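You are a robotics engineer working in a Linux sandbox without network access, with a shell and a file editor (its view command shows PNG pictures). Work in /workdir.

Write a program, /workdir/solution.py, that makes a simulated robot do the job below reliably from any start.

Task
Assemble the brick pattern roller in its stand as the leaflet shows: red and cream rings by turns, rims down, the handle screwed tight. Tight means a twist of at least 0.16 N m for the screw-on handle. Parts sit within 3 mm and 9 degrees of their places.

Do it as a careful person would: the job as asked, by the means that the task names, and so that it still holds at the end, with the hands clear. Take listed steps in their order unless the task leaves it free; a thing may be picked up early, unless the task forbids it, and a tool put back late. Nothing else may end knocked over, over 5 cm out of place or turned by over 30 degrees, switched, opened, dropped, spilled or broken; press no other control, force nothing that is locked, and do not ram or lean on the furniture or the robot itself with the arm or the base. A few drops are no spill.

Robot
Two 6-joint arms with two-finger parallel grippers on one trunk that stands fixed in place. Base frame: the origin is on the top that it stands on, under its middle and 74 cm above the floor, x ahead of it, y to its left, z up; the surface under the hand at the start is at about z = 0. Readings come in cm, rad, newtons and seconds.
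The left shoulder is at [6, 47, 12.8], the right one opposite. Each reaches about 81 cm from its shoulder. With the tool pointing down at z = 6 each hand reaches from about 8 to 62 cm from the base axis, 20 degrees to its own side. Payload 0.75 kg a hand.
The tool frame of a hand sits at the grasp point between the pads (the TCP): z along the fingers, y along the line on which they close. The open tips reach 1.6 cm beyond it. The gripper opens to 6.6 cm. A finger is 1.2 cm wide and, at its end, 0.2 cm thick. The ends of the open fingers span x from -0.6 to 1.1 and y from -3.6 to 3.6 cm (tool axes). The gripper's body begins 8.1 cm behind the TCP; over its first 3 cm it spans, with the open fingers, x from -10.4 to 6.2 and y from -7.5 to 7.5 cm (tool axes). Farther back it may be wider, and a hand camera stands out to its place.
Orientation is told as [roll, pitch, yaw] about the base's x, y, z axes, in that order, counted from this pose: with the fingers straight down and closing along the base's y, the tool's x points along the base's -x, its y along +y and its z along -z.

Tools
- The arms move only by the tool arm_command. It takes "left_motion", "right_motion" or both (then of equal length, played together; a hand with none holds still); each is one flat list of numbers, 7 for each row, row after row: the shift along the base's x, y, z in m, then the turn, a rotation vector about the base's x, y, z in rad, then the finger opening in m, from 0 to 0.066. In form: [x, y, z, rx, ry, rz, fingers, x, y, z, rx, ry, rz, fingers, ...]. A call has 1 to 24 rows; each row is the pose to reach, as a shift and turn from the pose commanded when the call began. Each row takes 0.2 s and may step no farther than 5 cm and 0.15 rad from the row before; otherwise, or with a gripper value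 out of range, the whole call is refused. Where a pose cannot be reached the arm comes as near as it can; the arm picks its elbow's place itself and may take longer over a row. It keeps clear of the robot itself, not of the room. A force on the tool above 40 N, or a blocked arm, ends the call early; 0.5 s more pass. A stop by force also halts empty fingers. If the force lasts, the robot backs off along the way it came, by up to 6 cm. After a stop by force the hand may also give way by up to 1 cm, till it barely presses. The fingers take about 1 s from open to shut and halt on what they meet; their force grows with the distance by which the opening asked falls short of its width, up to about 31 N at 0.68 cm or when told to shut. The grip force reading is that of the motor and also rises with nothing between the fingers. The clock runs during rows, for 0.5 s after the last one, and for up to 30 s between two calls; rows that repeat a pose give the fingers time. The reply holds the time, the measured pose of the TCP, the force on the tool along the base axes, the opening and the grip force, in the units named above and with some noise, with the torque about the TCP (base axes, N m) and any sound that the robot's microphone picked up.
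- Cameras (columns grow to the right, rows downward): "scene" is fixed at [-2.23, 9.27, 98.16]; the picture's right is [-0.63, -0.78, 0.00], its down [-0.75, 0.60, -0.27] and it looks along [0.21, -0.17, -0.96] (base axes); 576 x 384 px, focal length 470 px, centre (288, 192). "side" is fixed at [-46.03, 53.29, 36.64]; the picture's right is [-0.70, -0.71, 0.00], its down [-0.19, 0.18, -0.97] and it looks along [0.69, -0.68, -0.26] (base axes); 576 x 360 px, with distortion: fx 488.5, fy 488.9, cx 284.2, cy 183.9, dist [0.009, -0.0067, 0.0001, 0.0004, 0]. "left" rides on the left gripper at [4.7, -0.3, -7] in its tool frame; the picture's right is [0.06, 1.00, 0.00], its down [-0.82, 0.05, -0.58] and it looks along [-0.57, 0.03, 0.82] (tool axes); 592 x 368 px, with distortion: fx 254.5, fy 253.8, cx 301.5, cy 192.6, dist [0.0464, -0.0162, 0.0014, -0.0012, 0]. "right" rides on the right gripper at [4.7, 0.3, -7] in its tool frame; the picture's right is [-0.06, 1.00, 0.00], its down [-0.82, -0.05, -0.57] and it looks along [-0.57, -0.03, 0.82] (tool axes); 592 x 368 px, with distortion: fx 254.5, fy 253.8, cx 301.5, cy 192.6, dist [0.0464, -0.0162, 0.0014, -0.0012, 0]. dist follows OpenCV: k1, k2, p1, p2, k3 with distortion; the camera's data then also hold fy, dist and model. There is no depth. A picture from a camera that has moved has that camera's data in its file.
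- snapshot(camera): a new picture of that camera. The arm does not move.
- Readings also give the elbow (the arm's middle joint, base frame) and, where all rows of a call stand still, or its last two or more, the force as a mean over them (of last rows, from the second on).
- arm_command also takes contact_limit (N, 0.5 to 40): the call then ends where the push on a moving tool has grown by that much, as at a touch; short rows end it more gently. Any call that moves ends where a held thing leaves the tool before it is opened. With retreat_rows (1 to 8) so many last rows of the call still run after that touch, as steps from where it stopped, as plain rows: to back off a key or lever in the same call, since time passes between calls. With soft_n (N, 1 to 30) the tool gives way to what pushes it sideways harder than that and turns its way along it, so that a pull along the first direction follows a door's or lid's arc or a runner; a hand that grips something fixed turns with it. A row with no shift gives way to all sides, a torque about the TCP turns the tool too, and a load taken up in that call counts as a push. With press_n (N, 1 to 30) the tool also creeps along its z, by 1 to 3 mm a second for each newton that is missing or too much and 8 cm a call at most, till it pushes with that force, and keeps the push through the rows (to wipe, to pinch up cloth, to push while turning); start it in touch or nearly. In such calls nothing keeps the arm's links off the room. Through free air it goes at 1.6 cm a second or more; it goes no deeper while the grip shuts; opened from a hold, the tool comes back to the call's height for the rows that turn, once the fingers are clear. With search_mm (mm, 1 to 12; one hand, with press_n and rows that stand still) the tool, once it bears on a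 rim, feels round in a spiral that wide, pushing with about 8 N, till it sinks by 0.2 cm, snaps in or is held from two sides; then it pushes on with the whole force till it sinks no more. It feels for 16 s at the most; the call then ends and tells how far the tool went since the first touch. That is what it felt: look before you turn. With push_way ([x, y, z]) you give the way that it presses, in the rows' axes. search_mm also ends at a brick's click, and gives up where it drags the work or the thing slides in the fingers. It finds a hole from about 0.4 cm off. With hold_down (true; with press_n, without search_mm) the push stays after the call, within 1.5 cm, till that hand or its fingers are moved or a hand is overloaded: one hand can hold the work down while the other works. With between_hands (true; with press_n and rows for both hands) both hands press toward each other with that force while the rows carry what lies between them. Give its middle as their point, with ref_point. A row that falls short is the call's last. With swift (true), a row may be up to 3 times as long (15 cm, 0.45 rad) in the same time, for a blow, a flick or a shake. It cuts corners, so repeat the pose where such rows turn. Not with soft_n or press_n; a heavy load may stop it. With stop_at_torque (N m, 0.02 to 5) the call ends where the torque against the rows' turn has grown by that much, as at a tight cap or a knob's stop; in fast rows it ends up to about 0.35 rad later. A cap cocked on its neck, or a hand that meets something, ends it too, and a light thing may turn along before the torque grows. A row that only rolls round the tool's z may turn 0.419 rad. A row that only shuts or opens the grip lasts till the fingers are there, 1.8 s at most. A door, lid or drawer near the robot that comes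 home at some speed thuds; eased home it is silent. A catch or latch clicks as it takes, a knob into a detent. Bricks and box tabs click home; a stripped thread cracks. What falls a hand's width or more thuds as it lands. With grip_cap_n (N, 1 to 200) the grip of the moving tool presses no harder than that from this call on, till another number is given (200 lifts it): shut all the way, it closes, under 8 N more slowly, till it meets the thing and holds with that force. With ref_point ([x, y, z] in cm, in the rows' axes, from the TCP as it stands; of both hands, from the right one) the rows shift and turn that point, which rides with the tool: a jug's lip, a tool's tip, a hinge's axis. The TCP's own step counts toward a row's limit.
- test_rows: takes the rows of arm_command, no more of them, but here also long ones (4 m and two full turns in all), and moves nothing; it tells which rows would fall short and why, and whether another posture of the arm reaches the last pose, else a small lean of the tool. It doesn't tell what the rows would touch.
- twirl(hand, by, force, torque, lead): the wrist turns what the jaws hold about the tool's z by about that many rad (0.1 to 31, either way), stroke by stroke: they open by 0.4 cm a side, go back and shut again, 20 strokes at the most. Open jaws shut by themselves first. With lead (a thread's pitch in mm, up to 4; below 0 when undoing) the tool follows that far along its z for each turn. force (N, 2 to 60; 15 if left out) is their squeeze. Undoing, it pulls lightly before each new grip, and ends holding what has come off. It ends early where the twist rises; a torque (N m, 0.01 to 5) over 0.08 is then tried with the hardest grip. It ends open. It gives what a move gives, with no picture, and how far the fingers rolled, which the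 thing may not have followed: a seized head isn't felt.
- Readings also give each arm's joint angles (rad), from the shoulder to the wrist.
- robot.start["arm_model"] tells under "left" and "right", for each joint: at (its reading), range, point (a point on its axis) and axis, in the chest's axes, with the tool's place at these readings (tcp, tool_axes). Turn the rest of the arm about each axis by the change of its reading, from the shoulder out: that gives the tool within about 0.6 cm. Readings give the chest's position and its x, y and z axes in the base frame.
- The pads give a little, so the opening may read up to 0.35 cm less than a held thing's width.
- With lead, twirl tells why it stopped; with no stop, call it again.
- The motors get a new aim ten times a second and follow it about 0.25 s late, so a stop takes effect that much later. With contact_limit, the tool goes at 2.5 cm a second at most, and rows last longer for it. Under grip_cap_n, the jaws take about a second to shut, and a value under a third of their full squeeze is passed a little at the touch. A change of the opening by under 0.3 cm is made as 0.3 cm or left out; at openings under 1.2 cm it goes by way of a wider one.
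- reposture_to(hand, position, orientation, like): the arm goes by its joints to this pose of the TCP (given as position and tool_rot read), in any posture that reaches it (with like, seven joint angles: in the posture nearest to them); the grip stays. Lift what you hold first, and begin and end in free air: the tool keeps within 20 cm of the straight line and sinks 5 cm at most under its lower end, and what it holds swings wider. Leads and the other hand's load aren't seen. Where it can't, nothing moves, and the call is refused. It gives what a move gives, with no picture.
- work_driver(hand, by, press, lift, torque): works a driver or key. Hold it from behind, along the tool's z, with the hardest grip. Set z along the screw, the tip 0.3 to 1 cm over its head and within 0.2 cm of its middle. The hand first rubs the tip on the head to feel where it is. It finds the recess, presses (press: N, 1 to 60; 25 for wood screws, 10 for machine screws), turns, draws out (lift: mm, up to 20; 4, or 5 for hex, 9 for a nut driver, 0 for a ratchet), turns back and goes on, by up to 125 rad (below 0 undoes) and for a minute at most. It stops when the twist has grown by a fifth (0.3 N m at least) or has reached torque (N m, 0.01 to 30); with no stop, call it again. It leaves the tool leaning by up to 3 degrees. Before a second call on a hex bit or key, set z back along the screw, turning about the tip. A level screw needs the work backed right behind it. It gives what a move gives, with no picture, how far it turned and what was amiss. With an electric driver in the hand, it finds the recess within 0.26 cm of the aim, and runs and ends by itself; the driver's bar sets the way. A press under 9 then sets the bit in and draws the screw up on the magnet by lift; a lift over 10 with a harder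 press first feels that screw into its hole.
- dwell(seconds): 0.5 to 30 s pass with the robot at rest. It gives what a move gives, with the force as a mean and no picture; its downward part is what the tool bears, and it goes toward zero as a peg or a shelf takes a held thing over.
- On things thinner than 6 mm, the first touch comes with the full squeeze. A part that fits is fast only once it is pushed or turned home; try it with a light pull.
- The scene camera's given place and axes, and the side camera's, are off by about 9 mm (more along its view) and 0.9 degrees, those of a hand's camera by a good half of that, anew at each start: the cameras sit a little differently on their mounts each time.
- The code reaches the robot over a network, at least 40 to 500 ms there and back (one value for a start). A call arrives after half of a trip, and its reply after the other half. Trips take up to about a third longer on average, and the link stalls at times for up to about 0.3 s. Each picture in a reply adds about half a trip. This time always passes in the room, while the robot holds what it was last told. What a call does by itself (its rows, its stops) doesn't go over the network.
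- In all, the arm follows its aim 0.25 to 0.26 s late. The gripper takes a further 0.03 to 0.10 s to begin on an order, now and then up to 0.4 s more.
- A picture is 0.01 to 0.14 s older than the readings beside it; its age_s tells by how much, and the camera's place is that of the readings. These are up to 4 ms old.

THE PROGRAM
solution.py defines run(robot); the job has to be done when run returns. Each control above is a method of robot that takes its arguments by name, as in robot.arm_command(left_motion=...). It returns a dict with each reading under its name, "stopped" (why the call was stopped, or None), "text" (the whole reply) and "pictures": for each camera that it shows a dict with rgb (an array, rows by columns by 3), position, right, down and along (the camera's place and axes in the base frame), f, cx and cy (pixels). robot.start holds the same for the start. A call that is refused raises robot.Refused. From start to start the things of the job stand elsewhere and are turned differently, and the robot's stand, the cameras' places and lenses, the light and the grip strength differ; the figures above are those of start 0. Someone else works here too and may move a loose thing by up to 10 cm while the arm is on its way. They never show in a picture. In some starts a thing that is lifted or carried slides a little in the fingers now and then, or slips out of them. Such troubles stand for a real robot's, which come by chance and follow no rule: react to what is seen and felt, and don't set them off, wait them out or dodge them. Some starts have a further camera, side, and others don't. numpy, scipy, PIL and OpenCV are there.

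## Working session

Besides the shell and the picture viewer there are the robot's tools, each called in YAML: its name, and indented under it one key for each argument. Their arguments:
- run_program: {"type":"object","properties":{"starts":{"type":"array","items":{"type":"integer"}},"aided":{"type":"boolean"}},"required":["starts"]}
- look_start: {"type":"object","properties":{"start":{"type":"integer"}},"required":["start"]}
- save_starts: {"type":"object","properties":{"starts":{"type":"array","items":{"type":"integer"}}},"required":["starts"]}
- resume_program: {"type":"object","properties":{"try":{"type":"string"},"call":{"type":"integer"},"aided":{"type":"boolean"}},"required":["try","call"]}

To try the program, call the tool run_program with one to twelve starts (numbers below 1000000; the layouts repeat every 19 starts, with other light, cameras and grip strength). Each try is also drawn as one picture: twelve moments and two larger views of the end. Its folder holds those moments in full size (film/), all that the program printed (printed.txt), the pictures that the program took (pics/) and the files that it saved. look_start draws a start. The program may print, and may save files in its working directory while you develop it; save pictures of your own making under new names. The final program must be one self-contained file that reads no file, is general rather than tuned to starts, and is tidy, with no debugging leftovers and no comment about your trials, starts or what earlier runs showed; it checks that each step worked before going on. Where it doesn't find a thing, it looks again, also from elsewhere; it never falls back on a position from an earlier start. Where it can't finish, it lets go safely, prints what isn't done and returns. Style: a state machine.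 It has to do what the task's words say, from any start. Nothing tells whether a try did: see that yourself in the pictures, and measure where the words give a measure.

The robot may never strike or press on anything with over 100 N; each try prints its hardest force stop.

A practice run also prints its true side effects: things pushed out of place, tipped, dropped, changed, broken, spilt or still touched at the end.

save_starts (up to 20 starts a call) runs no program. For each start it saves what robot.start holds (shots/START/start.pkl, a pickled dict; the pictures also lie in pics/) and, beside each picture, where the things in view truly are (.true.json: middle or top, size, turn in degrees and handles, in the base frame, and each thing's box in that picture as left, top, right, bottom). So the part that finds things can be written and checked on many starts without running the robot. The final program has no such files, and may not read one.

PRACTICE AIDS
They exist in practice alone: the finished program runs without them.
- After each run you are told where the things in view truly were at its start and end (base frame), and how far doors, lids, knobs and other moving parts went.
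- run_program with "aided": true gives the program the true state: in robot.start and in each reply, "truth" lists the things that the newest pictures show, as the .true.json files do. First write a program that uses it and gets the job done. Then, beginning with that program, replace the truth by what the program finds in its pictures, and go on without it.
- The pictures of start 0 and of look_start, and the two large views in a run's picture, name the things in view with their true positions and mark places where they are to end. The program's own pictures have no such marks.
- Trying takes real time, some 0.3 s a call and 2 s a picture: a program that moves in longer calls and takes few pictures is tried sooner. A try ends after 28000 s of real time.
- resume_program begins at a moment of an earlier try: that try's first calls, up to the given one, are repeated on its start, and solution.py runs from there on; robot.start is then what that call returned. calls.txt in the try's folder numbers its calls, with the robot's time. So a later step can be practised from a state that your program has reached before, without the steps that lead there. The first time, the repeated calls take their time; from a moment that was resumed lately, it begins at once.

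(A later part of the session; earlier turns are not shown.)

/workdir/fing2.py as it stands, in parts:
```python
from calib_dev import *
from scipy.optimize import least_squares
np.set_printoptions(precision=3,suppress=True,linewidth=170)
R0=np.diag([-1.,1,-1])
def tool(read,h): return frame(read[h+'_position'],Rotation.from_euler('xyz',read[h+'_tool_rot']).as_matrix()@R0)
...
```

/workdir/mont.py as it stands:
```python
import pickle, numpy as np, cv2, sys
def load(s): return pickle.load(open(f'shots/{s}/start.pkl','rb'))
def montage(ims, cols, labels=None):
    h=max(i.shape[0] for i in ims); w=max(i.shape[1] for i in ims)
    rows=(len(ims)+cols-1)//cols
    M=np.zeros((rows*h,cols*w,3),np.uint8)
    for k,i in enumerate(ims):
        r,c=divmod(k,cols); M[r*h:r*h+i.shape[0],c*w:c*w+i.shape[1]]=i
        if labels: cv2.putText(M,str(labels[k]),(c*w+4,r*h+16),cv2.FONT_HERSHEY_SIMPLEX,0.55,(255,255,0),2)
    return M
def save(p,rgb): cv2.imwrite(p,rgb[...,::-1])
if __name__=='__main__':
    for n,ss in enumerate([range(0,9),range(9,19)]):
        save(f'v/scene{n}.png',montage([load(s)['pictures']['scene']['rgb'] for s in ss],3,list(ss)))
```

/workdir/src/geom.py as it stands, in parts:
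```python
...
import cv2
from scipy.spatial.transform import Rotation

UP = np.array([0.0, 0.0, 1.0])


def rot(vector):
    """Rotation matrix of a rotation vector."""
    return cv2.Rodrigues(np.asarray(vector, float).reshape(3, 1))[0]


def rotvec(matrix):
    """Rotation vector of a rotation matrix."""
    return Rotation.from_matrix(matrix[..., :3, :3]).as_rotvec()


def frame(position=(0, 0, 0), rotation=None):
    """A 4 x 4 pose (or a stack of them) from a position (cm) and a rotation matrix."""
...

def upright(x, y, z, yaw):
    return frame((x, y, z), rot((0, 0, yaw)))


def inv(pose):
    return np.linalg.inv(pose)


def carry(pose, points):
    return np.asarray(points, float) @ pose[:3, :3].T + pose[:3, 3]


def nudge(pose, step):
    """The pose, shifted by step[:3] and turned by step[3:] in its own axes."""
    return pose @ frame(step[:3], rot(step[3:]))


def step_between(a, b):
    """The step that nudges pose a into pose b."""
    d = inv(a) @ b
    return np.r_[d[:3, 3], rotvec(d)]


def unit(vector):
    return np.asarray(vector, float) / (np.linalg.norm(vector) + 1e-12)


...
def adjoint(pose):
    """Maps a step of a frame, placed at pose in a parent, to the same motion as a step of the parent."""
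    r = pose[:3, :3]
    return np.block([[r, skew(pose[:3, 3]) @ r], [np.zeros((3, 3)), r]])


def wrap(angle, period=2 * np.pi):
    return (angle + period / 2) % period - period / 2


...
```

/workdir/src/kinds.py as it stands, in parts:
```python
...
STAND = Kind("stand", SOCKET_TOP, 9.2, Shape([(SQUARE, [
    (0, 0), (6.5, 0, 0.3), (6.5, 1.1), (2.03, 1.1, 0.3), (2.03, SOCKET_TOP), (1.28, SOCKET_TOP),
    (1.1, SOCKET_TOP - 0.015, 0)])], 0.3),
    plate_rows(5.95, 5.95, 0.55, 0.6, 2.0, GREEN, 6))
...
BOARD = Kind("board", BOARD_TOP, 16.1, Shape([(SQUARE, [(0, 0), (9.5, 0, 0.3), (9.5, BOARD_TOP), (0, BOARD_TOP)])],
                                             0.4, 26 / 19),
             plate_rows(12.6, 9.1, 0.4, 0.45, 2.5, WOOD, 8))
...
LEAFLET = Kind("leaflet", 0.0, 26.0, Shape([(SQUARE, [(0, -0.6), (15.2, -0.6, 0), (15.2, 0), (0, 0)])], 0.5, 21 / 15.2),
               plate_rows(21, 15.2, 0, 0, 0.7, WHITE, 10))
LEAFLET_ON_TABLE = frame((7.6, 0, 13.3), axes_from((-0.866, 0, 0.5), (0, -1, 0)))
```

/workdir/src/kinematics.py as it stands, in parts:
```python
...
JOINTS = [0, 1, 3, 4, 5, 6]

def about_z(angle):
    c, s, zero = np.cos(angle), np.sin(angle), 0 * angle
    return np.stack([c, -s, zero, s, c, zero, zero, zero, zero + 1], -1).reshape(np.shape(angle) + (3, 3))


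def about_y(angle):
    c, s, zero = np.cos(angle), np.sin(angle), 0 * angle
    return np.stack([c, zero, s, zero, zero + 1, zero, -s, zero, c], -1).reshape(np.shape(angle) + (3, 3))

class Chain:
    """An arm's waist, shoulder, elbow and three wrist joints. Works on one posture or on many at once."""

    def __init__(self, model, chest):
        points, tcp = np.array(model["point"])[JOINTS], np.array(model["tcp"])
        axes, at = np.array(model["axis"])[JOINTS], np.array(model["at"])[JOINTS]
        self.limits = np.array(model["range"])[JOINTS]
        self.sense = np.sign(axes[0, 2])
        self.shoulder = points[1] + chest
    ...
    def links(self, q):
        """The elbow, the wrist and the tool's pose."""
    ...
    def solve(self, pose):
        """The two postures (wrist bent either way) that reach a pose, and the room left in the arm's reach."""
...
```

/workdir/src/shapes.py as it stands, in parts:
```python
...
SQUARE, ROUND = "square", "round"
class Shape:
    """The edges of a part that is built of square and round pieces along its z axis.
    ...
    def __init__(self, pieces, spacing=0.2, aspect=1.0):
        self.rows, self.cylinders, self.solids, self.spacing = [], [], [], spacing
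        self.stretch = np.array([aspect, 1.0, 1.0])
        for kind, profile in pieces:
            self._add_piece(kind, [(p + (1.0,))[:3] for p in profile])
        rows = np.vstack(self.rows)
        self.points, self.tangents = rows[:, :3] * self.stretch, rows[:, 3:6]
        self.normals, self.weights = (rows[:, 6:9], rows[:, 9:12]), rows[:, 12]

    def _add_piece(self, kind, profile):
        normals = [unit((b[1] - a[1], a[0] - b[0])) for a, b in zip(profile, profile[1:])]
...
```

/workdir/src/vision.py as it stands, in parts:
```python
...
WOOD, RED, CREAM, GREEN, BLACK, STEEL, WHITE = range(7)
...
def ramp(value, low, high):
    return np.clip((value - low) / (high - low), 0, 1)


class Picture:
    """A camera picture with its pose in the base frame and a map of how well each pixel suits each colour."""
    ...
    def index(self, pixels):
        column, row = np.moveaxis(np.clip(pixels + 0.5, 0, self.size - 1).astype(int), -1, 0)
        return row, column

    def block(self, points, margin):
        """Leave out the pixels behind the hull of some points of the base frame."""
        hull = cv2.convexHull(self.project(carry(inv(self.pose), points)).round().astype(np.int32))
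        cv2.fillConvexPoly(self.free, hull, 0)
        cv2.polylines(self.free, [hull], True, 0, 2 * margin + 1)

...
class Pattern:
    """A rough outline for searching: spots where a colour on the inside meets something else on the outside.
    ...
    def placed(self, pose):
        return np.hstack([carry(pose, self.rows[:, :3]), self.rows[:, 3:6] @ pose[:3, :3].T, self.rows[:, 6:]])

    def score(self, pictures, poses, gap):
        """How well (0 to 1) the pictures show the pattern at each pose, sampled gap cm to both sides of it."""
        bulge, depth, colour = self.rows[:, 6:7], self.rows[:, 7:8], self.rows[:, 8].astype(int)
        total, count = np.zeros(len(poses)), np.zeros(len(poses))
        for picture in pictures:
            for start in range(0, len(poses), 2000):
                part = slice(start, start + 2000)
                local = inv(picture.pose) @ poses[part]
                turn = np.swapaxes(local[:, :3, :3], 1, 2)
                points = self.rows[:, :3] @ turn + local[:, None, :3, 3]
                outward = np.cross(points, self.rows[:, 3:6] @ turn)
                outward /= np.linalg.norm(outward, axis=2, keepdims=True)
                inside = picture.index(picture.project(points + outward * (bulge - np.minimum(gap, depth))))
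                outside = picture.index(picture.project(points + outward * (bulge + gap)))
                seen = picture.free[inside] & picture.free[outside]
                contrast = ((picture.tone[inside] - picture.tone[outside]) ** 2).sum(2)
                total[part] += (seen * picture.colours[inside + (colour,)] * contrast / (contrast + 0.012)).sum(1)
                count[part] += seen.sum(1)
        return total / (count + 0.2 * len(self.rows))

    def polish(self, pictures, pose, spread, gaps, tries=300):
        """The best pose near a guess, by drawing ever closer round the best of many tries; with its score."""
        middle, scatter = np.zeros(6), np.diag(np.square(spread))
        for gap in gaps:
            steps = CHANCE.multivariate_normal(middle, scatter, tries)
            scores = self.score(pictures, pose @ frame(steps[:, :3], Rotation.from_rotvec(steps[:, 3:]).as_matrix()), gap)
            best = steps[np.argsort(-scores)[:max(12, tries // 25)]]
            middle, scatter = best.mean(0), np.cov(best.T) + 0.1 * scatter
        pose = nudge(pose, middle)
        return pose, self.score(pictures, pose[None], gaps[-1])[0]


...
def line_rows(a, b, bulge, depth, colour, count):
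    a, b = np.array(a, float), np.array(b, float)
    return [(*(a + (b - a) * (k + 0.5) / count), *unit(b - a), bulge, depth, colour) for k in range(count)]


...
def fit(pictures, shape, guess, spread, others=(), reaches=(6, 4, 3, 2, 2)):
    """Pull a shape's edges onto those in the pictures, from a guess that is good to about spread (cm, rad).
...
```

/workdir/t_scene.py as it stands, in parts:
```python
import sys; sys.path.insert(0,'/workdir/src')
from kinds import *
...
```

```bash
cd /workdir && python - <<'EOF'
s=open('src/geom.py').read()
s=s.replace('''    """Rotation matrix of a rotation vector."""
    return cv2.Rodrigues(np.asarray(vector, float).reshape(3, 1))[0]''','''    """Rotation matrix of a rotation vector (or a stack of them)."""
    return Rotation.from_rotvec(np.array(vector, float)).as_matrix()


def about_z(angle):
    return rot(np.multiply.outer(angle, (0, 0, 1)))


def about_y(angle):
    return rot(np.multiply.outer(angle, (0, 1, 0)))


def combinations(*values):
    """One flat array for each list of values, which together run through all their combinations."""
    return [v.ravel() for v in np.meshgrid(*values, indexing="ij")]''')
s=s.replace('''def upright(x, y, z, yaw):
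    return frame((x, y, z), rot((0, 0, yaw)))''','''def upright(x, y, z, yaw):
    return frame(np.stack(np.broadcast_arrays(x, y, z, yaw)[:3], -1), about_z(yaw))


def raised(pose, height):
    return frame((0, 0, height)) @ pose''')
s=s.replace('''    return np.asarray(points, float) @ pose[:3, :3].T + pose[:3, 3]''','''    return np.asarray(points, float) @ np.swapaxes(pose[..., :3, :3], -1, -2) + pose[..., None, :3, 3]''')
s=s.replace('''    return pose @ frame(step[:3], rot(step[3:]))''','''    return pose @ frame(step[..., :3], rot(step[..., 3:]))''')
s=s.replace('''    return np.r_[d[:3, 3], rotvec(d)]''','''    return np.concatenate([d[..., :3, 3], rotvec(d)], -1)''')
s=s.replace('''def wrap(''','''def norm(vectors):
    return np.linalg.norm(vectors, axis=-1)


def apart(a, b):
    """Distance between the origins of two poses."""
    return norm(a[..., :3, 3] - b[..., :3, 3])


def wrap(''')
s=s.replace('''from scipy.spatial.transform import Rotation
''','''from scipy.optimize import least_squares
from scipy.spatial.transform import Rotation
''')
s=s.replace('''UP = np.array([0.0, 0.0, 1.0])''','''UP = np.array([0.0, 0.0, 1.0])
DOWNWARD = np.diag([-1.0, 1.0, -1.0])
QUARTER = np.pi / 2''')
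open('src/geom.py','w').write(s)
s=open('src/kinematics.py').read()
a=s.index('def about_z'); b=s.index('class Chain')
open('src/kinematics.py','w').write(s[:a]+s[b:])
s=open('src/vision.py').read()
s=s.replace('''self.score(pictures, pose @ frame(steps[:, :3], Rotation.from_rotvec(steps[:, 3:]).as_matrix()), gap)''','''self.score(pictures, nudge(pose, steps), gap)''')
open('src/vision.py','w').write(s)
EOF
cat > src/arm.py <<'EOF'
from kinds import *
from kinematics import *

OPEN = 6.6
TIP = np.array([0.3, 0.0, 1.6])                              # middle of the fingertips in the tool's frame
JOINT_LAG = np.array([1.5, 9.5, 8.5, 2.0, 3.0, 2.0]) * 1e-3  # how far each joint trails its aim (rad)


class Link:
    """The robot and its newest readings."""

    def __init__(self, robot):
        self.robot, self.readings = robot, robot.start

    def call(self, control, **arguments):
        self.readings = getattr(self.robot, control)(**arguments)
        return self.readings["stopped"] is None

    def picture(self, camera):
        data = self.robot.snapshot(camera=camera)
        self.shot = data  # DEV
        return Picture(data["pictures"][camera])


class Fingers:
    """The two fingers at one opening, in the tool's frame."""

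    spacing = 0.2
    EDGES = [((0.825, 1.526, -3.1), (0.186, 0.22, 0), 16), ((0.186, 0, 0), (-0.786, 0, 0), 8),
             ((-0.786, 0, 0), (-2.436, 0.457, -4.6), 16)]
    BULK = [(0.19, 0, 0), (0.19, 0.22, 0), (-0.79, 0, 0), (-0.79, 0.22, 0), (0.83, 1.55, -3.1), (-2.44, 0.46, -4.6),
            (1.1, 3.2, -5.2), (1.1, 2.3, -5.2), (-3.3, 0.7, -7.0), (-1.0, 4.0, -7.0)]

    def __init__(self, opening):
        self.sides = [lambda p, s=s: (np.array(p) + (0.3, opening / 2, 0)) * (1, s, 1) + TIP for s in (1, -1)]
        self.pattern = Pattern(*[line_rows(*[side(p) for p in (a, b)[::way]], 0, 0.15, BLACK, count)
                                 for side, way in zip(self.sides, (1, -1)) for a, b, count in self.EDGES])

    def outline(self, eye):
        rows = self.pattern.rows
        return rows[:, :3], rows[:, 3:6], np.ones(len(rows))

    def hulls(self):
        return [side(self.BULK) for side in self.sides]


def hand_spheres(opening):
    """Spheres (x, y, z, radius) round the gripper and its camera, in the tool's frame."""
    half = opening / 2
    finger = [(0.0, half + 0.12, 1.42, 0.2), (0.6, half + 0.12, 1.42, 0.2), (0.2, half + 0.3, 0.5, 0.75),
              (0.0, half + 0.7, -1.2, 1.5), (-0.3, half + 1.2, -3.8, 2.3), (-0.3, half + 1.4, -6.5, 2.5)]
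    body = [(0, y, -10, 3.0) for y in (-5.3, -2, 2, 5.3)] + [(4.6, 0, -9.2, 3.3), (-5, 0, -11, 3.2), (-8.2, 0, -11, 3.5),
                                                           (0, 0, -14.5, 4.2), (0, 0, -20, 4.2)]
    return np.array(finger + [(x, -y, z, r) for x, y, z, r in finger] + body)


class Arm:
    """One arm with its camera. Postures and poses are true ones: the readings plus the calibrated offsets."""

    def __init__(self, link, side):
        self.link, self.side, start = link, side, link.readings
        self.chain = Chain(start["arm_model"][side], np.array(start["chest position"]))
        read = frame(start[side + "_position"], Rotation.from_euler("xyz", start[side + "_tool_rot"]).as_matrix() @ DOWNWARD)
        self.mount = inv(read) @ Picture(start["pictures"][side]).pose
        self.offsets, self.opening, self.load, self.hold = np.zeros(6), OPEN, None, None
        self.aim, self.bias, self.lag = self.reading, np.zeros(6), np.zeros(6)

    @property
    def reading(self):
        return np.array(self.link.readings[self.side + "_joint angles"])[JOINTS]

    @property
    def posture(self):
        return self.reading + self.offsets

    @property
    def tool(self):
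        return self.chain.tool(self.posture)

    @property
    def width(self):
        return self.link.readings[self.side + "_gripper_width"]

    @property
    def twist(self):
        """The torque on the tool about its own axis (N m)."""
        return float(self.chain.tool(self.reading)[:3, 2] @ self.link.readings[self.side + "_moment"])

    def spheres(self, postures, opening):
        """Middles and radii of spheres round the hand and the forearm, in the base frame."""
        elbow, wrist, tool = self.chain.links(postures)
        hand = hand_spheres(opening)
        forearm = [(wrist + share * (elbow - wrist))[..., None, :] for share in (0.2, 0.4, 0.7)]
        return np.concatenate([carry(tool, hand[:, :3])] + forearm, -2), np.r_[hand[:, 3], 4.0, 4.0, 4.0]

    def picture(self, hide_fingers=True):
        picture = self.link.picture(self.side)
        picture.pose = self.tool @ self.mount
        for hull in Fingers(self.width).hulls() if hide_fingers else ():
            picture.block(carry(self.tool, hull), 3)
        return picture

    def follow(self, postures, stride=3.0, free=True, **options):
        """Go through the postures, at most stride cm a row, leading each joint by its lag. False if stopped.

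        After a free move, what is left of the error goes into the bias for the next moves.
        """
        aims, here = [], self.posture
        for goal in postures:
            change = goal - here
            self.lag = np.where(np.abs(change) > 0.002, JOINT_LAG * np.sign(change), self.lag)
            line = self.chain.tool(here + np.linspace(0, 1, 9)[:, None] * change)
            steps = step_between(line[:-1], line[1:])
            count = int(8 * max(norm(steps[:, :3]).max(), 30 * norm(steps[:, 3:]).max()) / stride) + 1
            aims += [here + change * (k + 1) / count - self.offsets + self.lag + self.bias for k in range(count)]
            here = goal
        for first in range(0, len(aims), 24):
            if not self.send(aims[first:first + 24], **options):
                return False
        if free:
            self.bias += np.clip(0.6 * (here - self.posture), -0.015, 0.015)
        return True

    def send(self, aims, **options):
        origin, poses = self.chain.tool(self.aim), self.chain.tool(np.array(aims))
        rows = np.column_stack([(poses[:, :3, 3] - origin[:3, 3]) / 100, rotvec(poses[:, :3, :3] @ origin[:3, :3].T),
                                np.full(len(poses), self.opening / 100)])
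        done = self.link.call("arm_command", **{self.side + "_motion": rows.ravel().tolist()}, **options)
        self.aim = aims[-1] if done else self.reading + self.bias
        if not done: log('STOPPED', self.side, self.link.readings['stopped'])  # DEV
        return done

    def swing(self, posture):
        """Go by the joints, for paths on which the wrist passes through straight."""
        aim = posture - self.offsets
        pose = self.chain.tool(aim)
        done = self.link.call("reposture_to", hand=self.side, position=pose[:3, 3].tolist(), like=np.insert(aim, 2, 0).tolist(),
                              orientation=Rotation.from_matrix(pose[:3, :3] @ DOWNWARD).as_euler("xyz").tolist())
        self.aim, self.bias = aim if done else self.reading, np.zeros(6)
        return done

    def line(self, goal, start=None):
        """Postures along the straight line to a pose of the tool."""
        postures = [self.posture if start is None else start]
        pose = self.chain.tool(postures[0])
        step = step_between(pose, goal)
        count = int(max(norm(step[:3]) / 1.5, norm(step[3:]) / 0.1)) + 1
        for k in range(count):
            postures.append(self.chain.posture(nudge(pose, step * (k + 1) / count), postures[-1]))
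        return postures[1:]

    def slide(self, goal, **options):
        return self.follow(self.line(goal), **options)

    def settle(self, goal, tolerance=0.12, tries=5):
        """Bring the fingertips to a pose in free air, correcting until they are within the tolerance (cm)."""
        for _ in range(tries):
            if not self.slide(goal):
                return False
            miss = step_between(self.tool, goal)
            if norm(miss[:3]) < tolerance and norm(miss[3:]) < 0.015:
                break
        log('settle', self.side, _ + 1, miss)  # DEV
        return norm(miss[:3]) < 4 * tolerance

    def grip(self, opening):
        """Open or shut the fingers and wait until they are at rest."""
        self.opening = opening
        for _ in range(4):
            before = self.width
            self.send([self.aim])
            if abs(self.width - opening) < 0.1 or (_ and abs(self.width - before) < 0.04):
                break
EOF
cat > src/world.py <<'EOF'
from arm import *

MAST = Shape([(ROUND, [(0, 0), (5.5, 0), (5.5, 60), (0, 60)])], 5)
SHOULDER_BASE = Shape([(ROUND, [(0, 0), (10.5, 0), (10.5, 2), (6.5, 2), (6.5, 15), (0, 15)])], 5)
WALL_BEHIND_LEAFLET = 20.0


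class Thing:
    def __init__(self, kind, pose):
        self.kind, self.pose, self.shape = kind, pose, kind.shape


def peaks(poses, scores, count, distance):
    """The best few poses that lie a distance apart from each other."""
    scores, found = scores.copy(), []
    while len(found) < count and len(scores) and scores.max() > 0.1:
        found.append(poses[scores.argmax()])
        scores[apart(poses, found[-1]) < distance] = 0
    return found


def places(region, step, heights, yaws):
    """Upright poses all over a region (x from, x to, y from, y to)."""
    return upright(*combinations(np.arange(*region[:2], step), np.arange(*region[2:], step), heights, yaws))


class World:
    """What is known of the things on the table, and how much room they leave for the arms."""

    def __init__(self, arms):
        self.arms, self.things = arms, []

    def all(self, *kinds):
        return [thing for thing in self.things if thing.kind in kinds]

    def one(self, kind):
        return next(iter(self.all(kind)), None)

    def screens(self, but):
        """The shapes and poses of the other things near one, which may hide it."""
        return [(t.shape, t.pose) for t in self.things
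                if t is not but and t.kind is not BOARD and apart(t.pose, but.pose) < 14 + t.kind.radius]

    def ground(self, points):
        """Height of the flat surface (table, board or the stand's plate) under points."""
        height = np.zeros(points.shape[:-1])
        for thing in self.all(BOARD, STAND):
            top = thing.shape.solids[0][3] + 0.02
            local = carry(inv(thing.pose), points.reshape(-1, 3)) * (1, 1, 0) + (0, 0, top / 2)
            height[(thing.shape.distance(local) < 0).reshape(height.shape)] = top
        return height

    def distance(self, points, ignore=()):
        """How far points are from the table, the wall, the robot's fixed parts and the things."""
        flat = points.reshape(-1, 3)
        result = flat[:, 2].copy()
        solids = [(t.shape, t.pose) for t in self.things if t not in ignore] + [(MAST, np.eye(4))]
        solids += [(SHOULDER_BASE, frame(arm.chain.shoulder * (1, 1, 0))) for arm in self.arms]
        for shape, pose in solids:
            local = carry(inv(pose), flat)
            near = np.all((local > shape.low - 7) & (local < shape.high + 7), axis=1)
            result[near] = np.minimum(result[near], shape.distance(local[near]))
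        for leaflet in self.all(LEAFLET):
            depth = carry(LEAFLET_ON_TABLE @ inv(leaflet.pose), flat)[:, 0]
            result = np.minimum(result, WALL_BEHIND_LEAFLET - depth)
        return result.reshape(points.shape[:-1])

    def gaps(self, arm, postures, opening, ignore=(), other=None, floor=0.0):
        """The room round each of an arm's spheres. other: postures of the other arm, if not its present one."""
        middles, radii = arm.spheres(postures, opening)
        room = np.minimum(self.distance(middles, ignore + (arm.load,)), middles[..., 2] - floor)
        mate = self.mate(arm)
        for posture in [mate.posture] if other is None else other:
            for middle, radius in zip(*mate.spheres(posture, OPEN)):
                if radius > 0.5:
                    room = np.minimum(room, norm(middles - middle) - radius - 1.5)
        return room - radii

    def mate(self, arm):
        return self.arms[1 - self.arms.index(arm)]

    def rate(self, arm, poses, opening, **surroundings):
        """For tool poses: both postures that reach each, and what speaks against them (inf: won't do)."""
        postures, reach = arm.chain.solve(poses)
        slack, bend = arm.chain.slack(postures - arm.offsets), np.abs(postures[..., 4])
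        able = (slack > 0.08) & (reach > 0.7) & (bend > 0.2)
        cost = np.where(able, ramp(slack, 0.5, 0.08) + 2 * ramp(reach, 3, 0.7) + 2 * ramp(bend, 0.6, 0.2)
                        + 0.3 * np.abs(postures[..., 3]) + 0.1 * np.abs(postures[..., 5]), np.inf)
        if able.any():
            gaps = self.gaps(arm, postures[able], opening, **surroundings)
            cost[able] += np.where(gaps.min(-1) > 0, (ramp(gaps, 1.5, 0) ** 2).sum(-1), np.inf)
        return postures, cost

    def viewpoint(self, arm, target, wish, **surroundings):
        """A posture in which the arm's camera looks at a point, near to a wish for the hand's lean sideways,
        lean forward, roll (rad) and distance (cm). None if there is none."""
        change = np.array(combinations((-0.5, -0.25, 0, 0.25, 0.5), (-0.4, -0.2, 0, 0.2, 0.4, 0.6),
                                       (-1.0, -0.5, 0, 0.5, 1.0), (-3, 0, 4, 8, 14)))
        side, lean, roll, distance = change + np.array(wish)[:, None]
        heading = np.arctan2(*(target - arm.chain.shoulder)[1::-1])
        axes = about_z(heading) @ rot(np.outer(side, (1, 0, 0))) @ about_y(-lean) @ about_z(roll) @ DOWNWARD
        sight = arm.mount[:3, 3] + distance[:, None] * (arm.mount[:3, :3] @ unit((0, -0.22, 1)))
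        postures, cost = self.rate(arm, frame(target - (axes @ sight[..., None])[..., 0], axes), OPEN, **surroundings)
        cost = cost[0] + ((change.T / (0.25, 0.25, 0.5, 5)) ** 2).sum(1)
        return postures[0, cost.argmin()] if np.isfinite(cost.min()) else None

    def travel(self, arm, goal, floor=0.0):
        """Take the arm, with what it holds, to a posture by the lowest way that is clear."""
        start, best = arm.posture, None
        for height in (0, 8, 12, 16, 20, 25, 30, 36):
            ends = []
            for end in (start, goal):
                tool = arm.chain.tool(end)
                ends.append([end] + (arm.line(raised(tool, height - tool[2, 3]), end) if height > tool[2, 3] + 1 else []))
            over = np.linspace(ends[0][-1], ends[1][-1], 30)
            path = np.vstack([ends[0], over, ends[1][::-1]])
            room = self.room(arm, path, floor)
            margin = (room - np.minimum(2.5, np.minimum(room[0], room[-1]) - 0.2)).min()
            margin = min(margin, 10 * (arm.chain.slack(path - arm.offsets).min() - 0.02), 0)
            if best is None or margin > best[0] + 0.05:
                best = margin, ends, over, room.min()
            if margin == 0:
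                break
        margin, (up, down), over, least = best
        log('travel', arm.side, 'height', height, 'margin %.2f least %.2f' % (margin, least), goal)  # DEV
        if margin < 0 and least < -0.3:
            return False
        if np.abs(over[:, 4]).min() > 0.18:
            return arm.follow(up[1:] + down[::-1])
        return arm.follow(up[1:]) and arm.swing(down[-1]) and arm.follow(down[-2::-1] if down[1:] else [])

    def room(self, arm, postures, floor):
        """The room round each sphere of an arm and of its load."""
        room = self.gaps(arm, postures, arm.width, floor=floor)
        if arm.load is None:
            return room
        kind = arm.load.kind
        core = np.outer(np.linspace(0, kind.height, 8), UP)
        return np.hstack([room, self.distance(carry(arm.chain.tool(postures) @ arm.hold, core), (arm.load,)) - kind.radius])
EOF
python - <<'EOF'
s=open('/workdir/src/shapes.py').read()
s=s.replace('''        self.normals, self.weights = (rows[:, 6:9], rows[:, 9:12]), rows[:, 12]
''','''        self.normals, self.weights = (rows[:, 6:9], rows[:, 9:12]), rows[:, 12]
        self.low, self.high = self.points.min(0), self.points.max(0)
''')
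open('/workdir/src/shapes.py','w').write(s)
s=open('/workdir/src/geom.py').read()
s=s.replace('''def about_z(angle):
    return rot(np.multiply.outer(angle, (0, 0, 1)))


def about_y(angle):
    return rot(np.multiply.outer(angle, (0, 1, 0)))
''','''def about(axis, angle):
    """Rotation (or a stack of them) about the x, y or z axis, given as 0, 1 or 2."""
    matrix, i, j = np.tile(np.eye(3), np.shape(angle) + (1, 1)), (axis + 1) % 3, (axis + 2) % 3
    matrix[..., i, i] = matrix[..., j, j] = np.cos(angle)
    matrix[..., j, i], matrix[..., i, j] = np.sin(angle), -np.sin(angle)
    return matrix


def about_y(angle):
    return about(1, angle)


def about_z(angle):
    return about(2, angle)
''')
s=s.replace('''    return Rotation.from_matrix(matrix[..., :3, :3]).as_rotvec()''','''    return Rotation.from_matrix(matrix[..., :3, :3]).as_rotvec()


def log(*a): pass  # DEV''')
open('/workdir/src/geom.py','w').write(s)
s=open('/workdir/src/world.py').read()
s=s.replace("rot(np.outer(side, (1, 0, 0)))","about(0, side)")
open('/workdir/src/world.py','w').write(s)
EOF
cat > t_fing.py <<'EOF'
import sys; sys.path.insert(0,'/workdir/src')
from world import *
from mont import *
np.set_printoptions(precision=2,suppress=True,linewidth=170)
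class R: pass
ims=[]
for s in (0,1,2,3,4,5,119,120,121,122,123,124,125,126,137):
  r=R(); r.start=load(s); L=Link(r)
  for h in('left','right'):
    a=Arm(L,h); p=Picture(r.start['pictures'][h]); p.pose=a.mount; F=Fingers(a.width)
    T,sc=F.pattern.polish([p],np.eye(4),(.5,.5,.8,.003,.003,.003),(0.5,0.4,.3,.2,.15,.12),600)
    T2,sup,H=fit([p],F,T,(.3,.3,.3,.02,.02,.02))
    print(s,h,T[:3,3],round(sc,2),step_between(np.eye(4),T2)*[1,1,1,57,57,57],round(sup,2))
    if s in(0,137):
        for hull in F.hulls(): p.block(carry(T2,hull),3)
        im=(p.rgb/255)**0.5*255; im[p.free==0]*=(1,.6,.6); im=im.astype(np.uint8); im[p.index(p.drawn)]=(0,255,255); ims.append(im)
save('v/a.png',montage(ims,2))
EOF
python t_fing.py
```

```text
0 left [ 0.51  0.43 -0.57] 0.81 [ 0.47  0.41 -0.55  0.13  0.12 -0.03] 0.93
0 right [-0.4   0.33 -0.12] 0.8 [-0.39  0.36  0.06 -0.07  0.01 -0.18] 0.9
1 left [ 0.3  -0.08 -0.48] 0.79 [ 0.38 -0.1  -0.57  0.3   0.35  0.75] 0.94
1 right [ 0.46 -0.35 -0.72] 0.72 [ 0.44 -0.35 -0.49  0.2   0.41  0.35] 0.9
2 left [ 0.38 -0.33 -0.21] 0.81 [ 0.34 -0.32 -0.03  0.31 -0.09 -0.47] 0.95
2 right [-0.02 -0.59 -0.2 ] 0.82 [-0.08 -0.59 -0.03  0.15  0.17 -0.26] 0.94
3 left [ 0.22 -0.26 -0.54] 0.68 [ 0.3  -0.26 -0.44  0.42 -0.29  0.42] 0.81
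3 right [ 0.69  0.5  -0.07] 0.75 [ 0.73  0.51  0.09 -0.39  0.34  0.4 ] 0.9
4 left [-0.02 -0.13 -0.09] 0.8 [-0.01 -0.1   0.08  0.56  0.33  0.84] 0.95
4 right [0.31 0.03 0.03] 0.8 [ 0.27  0.    0.3  -0.08  0.4   0.08] 0.95
5 left [ 0.14 -0.15 -0.2 ] 0.79 [ 0.15 -0.11  0.02  0.58  0.1   0.52] 0.95
5 right [0.18 0.36 0.09] 0.58 [ 0.17  0.43  0.01 -0.25  0.24  0.17] 0.92
119 left [ 0.32  0.09 -0.11] 0.78 [ 0.3   0.11  0.18 -0.06  0.32 -0.03] 0.95
119 right [ 0.1   0.05 -0.21] 0.7 [-0.    0.04  0.16 -0.29  0.5  -0.14] 0.94
120 left [ 0.16 -0.32  0.06] 0.81 [ 0.21 -0.36  0.02  0.11 -0.23  0.59] 0.91
120 right [ 0.16 -0.03 -0.57] 0.79 [ 0.07 -0.03 -0.28 -0.13  0.34 -0.2 ] 0.91
121 left [-0.08  0.17 -0.39] 0.79 [-0.12  0.18 -0.14 -0.06 -0.54  0.15] 0.92
121 right [ 1.08  0.3  -1.01] 0.77 [ 1.18  0.25 -0.99 -0.47 -0.22 -0.75] 0.7
122 left [-0.06  0.21 -0.39] 0.7 [-0.06  0.25 -0.12  0.44  0.05  0.13] 0.95
122 right [ 0.52 -0.22 -0.32] 0.65 [ 0.57 -0.25 -0.11 -0.31  0.23 -0.16] 0.94
123 left [-0.63 -0.02 -0.06] 0.8 [-0.55  0.04 -0.09  0.77 -0.14  0.03] 0.95
123 right [ 0.63 -0.06 -0.54] 0.77 [ 0.55 -0.04 -0.22 -0.01  0.26 -0.36] 0.92
124 left [-0.26  0.17 -0.29] 0.79 [-0.29  0.18 -0.06  0.26 -0.27 -0.01] 0.94
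124 right [-0.07  0.01 -0.35] 0.74 [-0.14  0.04 -0.36  0.22 -0.36 -0.13] 0.89
125 left [ 0.4  -0.52  0.12] 0.8 [ 0.43 -0.55  0.11  0.54 -0.15  0.31] 0.95
125 right [ 0.05 -0.15 -0.69] 0.81 [ 0.1  -0.12 -0.53 -0.2  -0.21  0.48] 0.93
126 left [ 0.13 -0.16 -0.44] 0.75 [ 0.19 -0.18 -0.34  0.24 -0.07 -0.37] 0.94
126 right [ 0.37  0.16 -0.15] 0.68 [ 0.34  0.15  0.24  0.54  0.22 -0.03] 0.95
137 left [ 0.27 -0.52 -0.14] 0.8 [ 0.3  -0.51 -0.12  0.21 -0.51 -0.61] 0.89
137 right [0.75 0.25 0.17] 0.78 [ 0.75  0.22  0.44 -0.33  0.13 -0.13] 0.9
```

View /workdir/v/a.png

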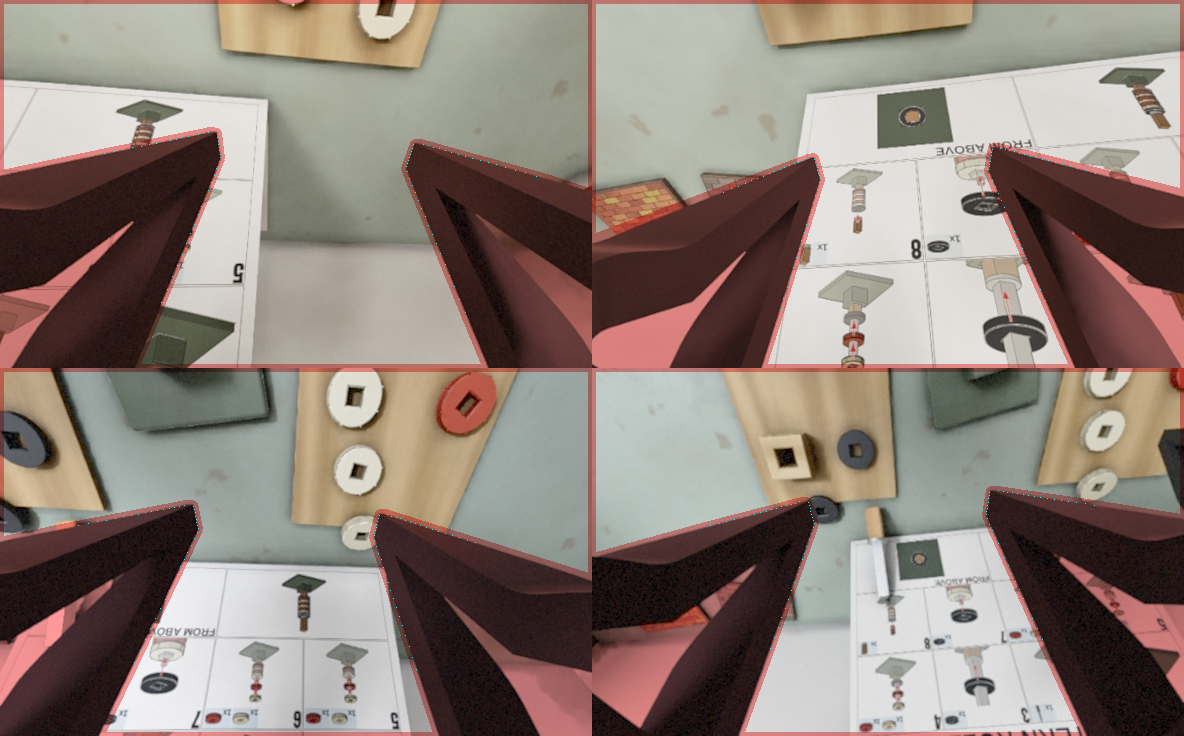

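```bash
cd /workdir && python - <<'EOF'
s=open('src/arm.py').read()
a=s.index('    EDGES = [');b=s.index('        self.pattern = Pattern(*[line')
s=s[:a]+'''    EDGES = [((1.125, 1.526, -3.1), (0.486, 0.22, 0), 16), ((0.486, 0, 0), (-0.486, 0, 0), 8),
             ((-0.486, 0, 0), (-2.136, 0.457, -4.6), 16)]
    BULK = [(0.49, 0, 0), (0.49, 0.22, 0), (-0.49, 0, 0), (-0.49, 0.22, 0), (1.13, 1.55, -3.1), (-2.14, 0.46, -4.6),
            (1.4, 3.2, -5.2), (1.4, 2.3, -5.2), (-3.0, 0.7, -7.0), (-0.7, 4.0, -7.0)]

    def __init__(self, opening):
        self.sides = [lambda p, s=s: (np.array(p) + (0, opening / 2, 0)) * (1, s, 1) + TIP for s in (1, -1)]
'''+s[b:]
s=s.replace('TIP = np.array([0.3,','TIP = np.array([0.5,')
s=s.replace('''finger = [(0.0, half + 0.12, 1.42, 0.2), (0.6, half + 0.12, 1.42, 0.2), (0.2, half + 0.3, 0.5, 0.75),
              (0.0, half + 0.7, -1.2, 1.5), (-0.3, half + 1.2, -3.8, 2.3), (-0.3, half + 1.4, -6.5, 2.5)]''','''finger = [(0.15, half + 0.12, 1.45, 0.2), (0.85, half + 0.12, 1.45, 0.2), (0.4, half + 0.3, 0.4, 0.8),
              (0.2, half + 0.7, -1.3, 1.5), (0.0, half + 1.2, -3.8, 2.3), (0.0, half + 1.4, -6.5, 2.5)]''')
open('src/arm.py','w').write(s)
EOF
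cat > src/survey.py <<'EOF'
from world import *

WORK_AREA = (2, 56, -46, 46)
PARKED = np.array([0.25, -0.75, 2.0, 0.0, 1.5, 0.25])
LOOKING_FLOOR = 16.5
FLAT = (1.0, 1.0, 0.3, 0.02, 0.02, 0.15)


class Calibration:
    """Finds the arms' joint offsets and camera mounts from pictures of the fingers, the boards and the stand."""

    def __init__(self, world):
        self.arms, self.marks, self.sightings = world.arms, world.all(BOARD, STAND), []
        self.mounts, self.places = [arm.mount for arm in self.arms], np.array([t.pose for t in self.marks])
        arm_spread = [0.03, 0.015, 0.015, 0.07, 0.04, 0.07, 0.5, 0.5, 0.7, 0.012, 0.012, 0.012]
        self.spread = np.array(2 * arm_spread + len(self.marks) * [3, 3, 0.15, 0.002, 0.002, 0.1])
        self.values = np.zeros(len(self.spread))

    def note(self, arm, mark, seen, information, play):
        """Keep the pose of a mark (-1: the fingers) as the camera saw it; play is the camera's own (cm, rad)."""
        to_mark = adjoint(inv(seen))
        scatter = np.linalg.inv(information) + to_mark @ np.diag(np.repeat(play, 3) ** 2) @ to_mark.T
        self.sightings.append((self.arms.index(arm), arm.reading, mark, seen, np.linalg.cholesky(np.linalg.inv(scatter)).T))

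    def add_view(self, arm):
        """Take a picture and learn from it. Gives the picture if the marks were found in it."""
        picture, fingers = arm.picture(hide_fingers=False), Fingers(arm.width)
        fresh = not any(s[0] == self.arms.index(arm) and s[2] < 0 for s in self.sightings)
        tool = arm.tool
        if fresh:
            tool = fingers.pattern.polish([picture], tool, (0.5, 0.5, 0.8, 0.003, 0.003, 0.003),
                                          (0.5, 0.4, 0.3, 0.2, 0.15, 0.12), 800)[0]
        tool, support, information = fit([picture], fingers, tool, (0.3, 0.3, 0.3, 0.03, 0.03, 0.03))
        if support < 0.6:
            return None
        self.note(arm, -1, inv(picture.pose) @ tool, information, (0.02, 0.003))
        for hull in fingers.hulls():
            picture.block(carry(tool, hull), 3)
        picture.pose = arm.tool @ inv(tool) @ picture.pose
        align(picture, self.marks, (1.2, 1.2, 1.0, 0.05, 0.05, 0.06))
        found = 0
        for index, mark in enumerate(self.marks):
            pose, support, information = fit([picture], mark.shape, mark.pose, (1, 1, 1, 0.04, 0.04, 0.04), reaches=(8, 6, 4, 3, 2, 2))
            log('  mark', arm.side, index, 'sup %.2f' % support, step_between(mark.pose, pose))  # DEV
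            if support > 0.4:
                found += 1
                self.note(arm, index, inv(picture.pose) @ pose, information, (0.08, 0.004))
        self.solve()
        return picture if found else None

    def solve(self):
        sides, readings, marks, seen, weights = (np.array(column) for column in zip(*self.sightings))

        def misfits(values):
            tools, mounts = np.zeros_like(seen), np.zeros_like(seen)
            for k, arm in enumerate(self.arms):
                own = values[12 * k:12 * k + 12]
                tools[sides == k] = arm.chain.tool(readings[sides == k] + own[:6])
                mounts[sides == k] = nudge(self.mounts[k], own[6:])
            poses = np.where((marks < 0)[:, None, None], tools, nudge(self.places, values[24:].reshape(-1, 6))[marks])
            errors = (weights @ step_between(seen, inv(tools @ mounts) @ poses)[..., None])[..., 0]
            size = (errors ** 2).sum(1, keepdims=True) / 16 + 1e-9
            return np.r_[(errors * np.sqrt(np.log1p(size) / size)).ravel(), values / self.spread]

        result = least_squares(misfits, self.values, x_scale=self.spread, ftol=1e-4, max_nfev=30)
        self.values = result.x
        self.errors = norm(result.fun[:-len(self.values)].reshape(-1, 6))  # DEV
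        for k, arm in enumerate(self.arms):
            arm.offsets, arm.mount = self.values[12 * k:12 * k + 6], nudge(self.mounts[k], self.values[12 * k + 6:12 * k + 12])
        for mark, pose in zip(self.marks, nudge(self.places, self.values[24:].reshape(-1, 6))):
            mark.pose = pose


def align(picture, marks, spread):
    """Correct a picture's pose so that the marks lie where it shows them."""
    pattern = Pattern(*[mark.kind.pattern.placed(inv(picture.pose) @ mark.pose) for mark in marks])
    tries = [pattern.polish([picture], picture.pose, spread, (2.5, 2, 1.5, 1.1, 0.8, 0.6, 0.4, 0.3), 500) for _ in range(2)]
    moved = max(tries, key=lambda found: found[1])[0]
    picture.pose = picture.pose @ inv(moved) @ picture.pose


class Survey:
    """Finds the things in pictures."""

    def __init__(self, world):
        self.world = world

    def search(self, pictures, kind, poses, gap, count, spread, others=()):
        """The likeliest poses of a kind among many, refined, as (merit, pose), best first."""
        found = []
        for pose in peaks(poses, kind.pattern.score(pictures, poses, gap), count, max(2.5, 0.5 * kind.radius)):
            pose, score = kind.pattern.polish(pictures, pose, spread, gap * np.array([1, 0.7, 0.5, 0.4]), 150)
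            found.append((score, pose))
        return sorted(found, key=lambda item: -item[0])

    def furniture(self, pictures):
        """Find both boards and the stand, and the leaflet. False if one is missing."""
        things = []
        for kind, count, step, yaws in ((BOARD, 2, 2.0, np.arange(18) * 0.175), (STAND, 1, 1.5, np.arange(6) * 0.262)):
            found = []
            for score, pose in self.search(pictures, kind, places(WORK_AREA, step, [0], yaws), 0.8 * step, 5,
                                           (1, 1, 0, 0, 0, 0.1)):
                pose, support, _ = fit(pictures, kind.shape, pose, (1, 1, 0.01, 0.001, 0.001, 0.1))
                found.append((score + support, pose))
            log(kind.name, [(round(m, 2), p[:2, 3]) for m, p in found])  # DEV
            for merit, pose in sorted(found, key=lambda item: -item[0]):
                if count and merit > 0.6 and all(apart(pose, t.pose) > 15 for t in things):
                    things.append(Thing(kind, pose))
                    count -= 1
            if count:
                return False
        self.world.things = things
        return self.leaflet(pictures)

    def leaflet(self, pictures):
        beyond = max(t.pose[0, 3] for t in self.world.all(BOARD)) + 8
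        poses = places((beyond, beyond + 30, -35, 35), 1.0, [0], np.arange(-5, 6) * 0.05) @ LEAFLET_ON_TABLE
        found = []
        for score, pose in self.search(pictures, LEAFLET, poses, 1.1, 4, (0.7, 0.5, 0.3, 0.01, 0.02, 0.01)):
            pose, support, _ = fit(pictures, LEAFLET.shape, pose, (1, 0.5, 0.5, 0.02, 0.03, 0.02))
            found.append((score + support + LEAFLET.pattern.score(pictures, pose[None], 3.0)[0], pose))
        log('leaflet', [(round(m, 2), p[:3, 3]) for m, p in found])  # DEV
        if found:
            self.world.things = [t for t in self.world.things if t.kind is not LEAFLET]
            self.world.things.append(Thing(LEAFLET, max(found, key=lambda item: item[0])[1]))
        return bool(found)
EOF
cat > t_scene2.py <<'EOF'
import sys; sys.path.insert(0,'/workdir/src')
from survey import *
from mont import *
import json,os,time
np.set_printoptions(precision=1,suppress=True,linewidth=170)
class R: pass
for s in sorted(int(x) for x in os.listdir('shots')):
    r=R(); r.start=load(s); L=Link(r); W=World([Arm(L,'left'),Arm(L,'right')]); S=Survey(W); t0=time.time()
    th=json.load(open(f'shots/{s}/pics/000_scene.true.json'))['things']
    ok=S.furniture([Picture(r.start['pictures']['scene'])]); line=f'{s} {ok}'
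    for t in W.things:
        c=[np.array(x['centre'])[:2]+((-2.05,0) if t.kind is LEAFLET else 0) for x in th if t.kind.name in x['name']]
        if c: line+=' '+str(min([t.pose[:2,3]-x for x in c],key=norm))
    print(line,'%.1f'%(time.time()-t0))
EOF
python t_scene2.py
```

```text
0 True [ 0.4 -0.8] [-0.3 -1. ] [ 0. -1.] [-0.  -0.6] 0.7
1 True [-0.   0.2] [0.3 0.7] [0.3 0.3] [ 0.5 -0. ] 0.7
2 True [-1.6 -0. ] [-1.4 -0.1] [-1.5 -0.1] [-1.4 -0.3] 0.7
3 True [0.5 1.4] [0.5 1.8] [0.6 1.5] 0.7
4 True [ 0.1 -0.5] [-0.2 -0.5] [-0.1 -0.5] [-0.1 -0.3] 0.6
5 True [-1.9 -1.9] [-1.5 -1.9] [-1.7 -1.9] [-0.4 -1.6] 0.5
6 True [0.2 2.2] [0.4 2.3] [0.2 2.1] [ 0.6 16. ] 0.6
7 True [0.9 0.8] [0.6 0.8] [0.7 0.7] [ 0.8 -0.1] 0.6
8 True [ 2.  -2.7] [ 2.3 -2.5] [ 2.1 -2.5] [ 1.8 -2.1] 0.6
9 True [0.4 0.2] [0.6 0.6] [0.3 0.3] [0.5 1. ] 0.6
10 True [-1.7  1. ] [-2.   1.4] [-1.9  1.2] [-1.4  0.7] 0.6
11 True [1.4 0.5] [ 1.3 -0.2] [1.5 0.3] [2.  0.7] 0.6
12 True [ 1.3 -0.9] [ 0.9 -1.1] [ 1.  -0.9] [-0.2 13.3] 0.6
13 True [-0.5 -0.8] [-0.5 -0.9] [-0.6  0.1] [-0.7 -0.8] 0.6
14 True [-0.1 -0.5] [ 0.4 -0.1] [0.1 0.1] [ 0.4 -0.3] 0.6
15 True [-0.6 -0. ] [-0.2 -0.2] [-0.3 -0.1] [-0.1 -0.4] 0.6
16 True [-0.1  1.1] [-0.4  1.1] [-0.3  1.1] [-0.5  1.2] 0.6
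17 True [ 0.1 -0.8] [0.7 0. ] [ 0.1 -0.4] [ 0.8 -1. ] 0.6
18 True [ 0.3 -1.3] [ 0.3 -1. ] [ 0.2 -1.2] [-0.1 -0.9] 0.6
119 True [ 1.2 -1. ] [ 1.3 -1.2] [ 1.2 -1. ] [ 1.2 -0.9] 0.6
120 True [-1.9  0.7] [-2.3  1.3] [-2.4  0.9] [-2.4  0.3] 0.6
121 True [ 0.7 -0.2] [ 0.5 -0.4] [ 0.5 -0.3] [ 0.7 -0.2] 0.6
122 True [-1.1  2.2] [-0.3  2.5] [-0.8  2.2] [18.4 -0.4] 0.6
123 True [0.3 1.3] [0.7 1.8] [0.6 2.3] [9.9 6. ] 0.6
124 True [-0.6  0.2] [-0.7  0.1] [-0.7  0.3] [-0.4  0.2] 0.6
125 False 0.3
126 True [-0.8  0.7] [-0.5  0.4] [-0.5  0.4] [-0.6  0.5] 0.6
127 True [ 0.7 -0.7] [ 0.8 -0.3] [ 0.7 -0.5] [ 1.4 -0.6] 0.6
128 True [ 1.4 -0.9] [ 1.1 -1.2] [ 1.1 -1.1] [  1.8 -13. ] 0.6
129 True [-0.1 -0.1] [-0.3 -0.2] [-0.1 -0.1] [-0. -0.] 0.6
130 True [0.1 0.9] [0.1 1.5] [0.1 1.2] [-0.2  0.9] 0.6
131 True [ 3.  -0.6] [ 2.9 -0.7] [ 2.9 -0.5] [ 2.5 -0.6] 0.6
132 True [0.6 0.7] [0.6 0.8] [0.7 0.6] [0.6 0.6] 0.6
133 True [1.3 0.4] [0.9 0.5] [1.  0.4] [1.  0.7] 0.6
134 True [0.7 2.4] [1.  2.3] [0.9 3. ] [ 0.5 -8.9] 0.6
135 True [ 0.4 -0.8] [ 0.  -0.3] [ 0.2 -0.6] [ 0.1 -0.4] 0.7
136 True [1.7 0. ] [ 2.  -0.2] [ 1.8 -0.1] [1.4 0.2] 0.7
137 True [0.9 0.3] [1.2 0. ] [0.9 0.1] [ 4.2 -0. ] 0.7
138 True [-0.5 -0. ] [-0.6 -0. ] [-0.6 -0.1] [0.  0.2] 0.6
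```

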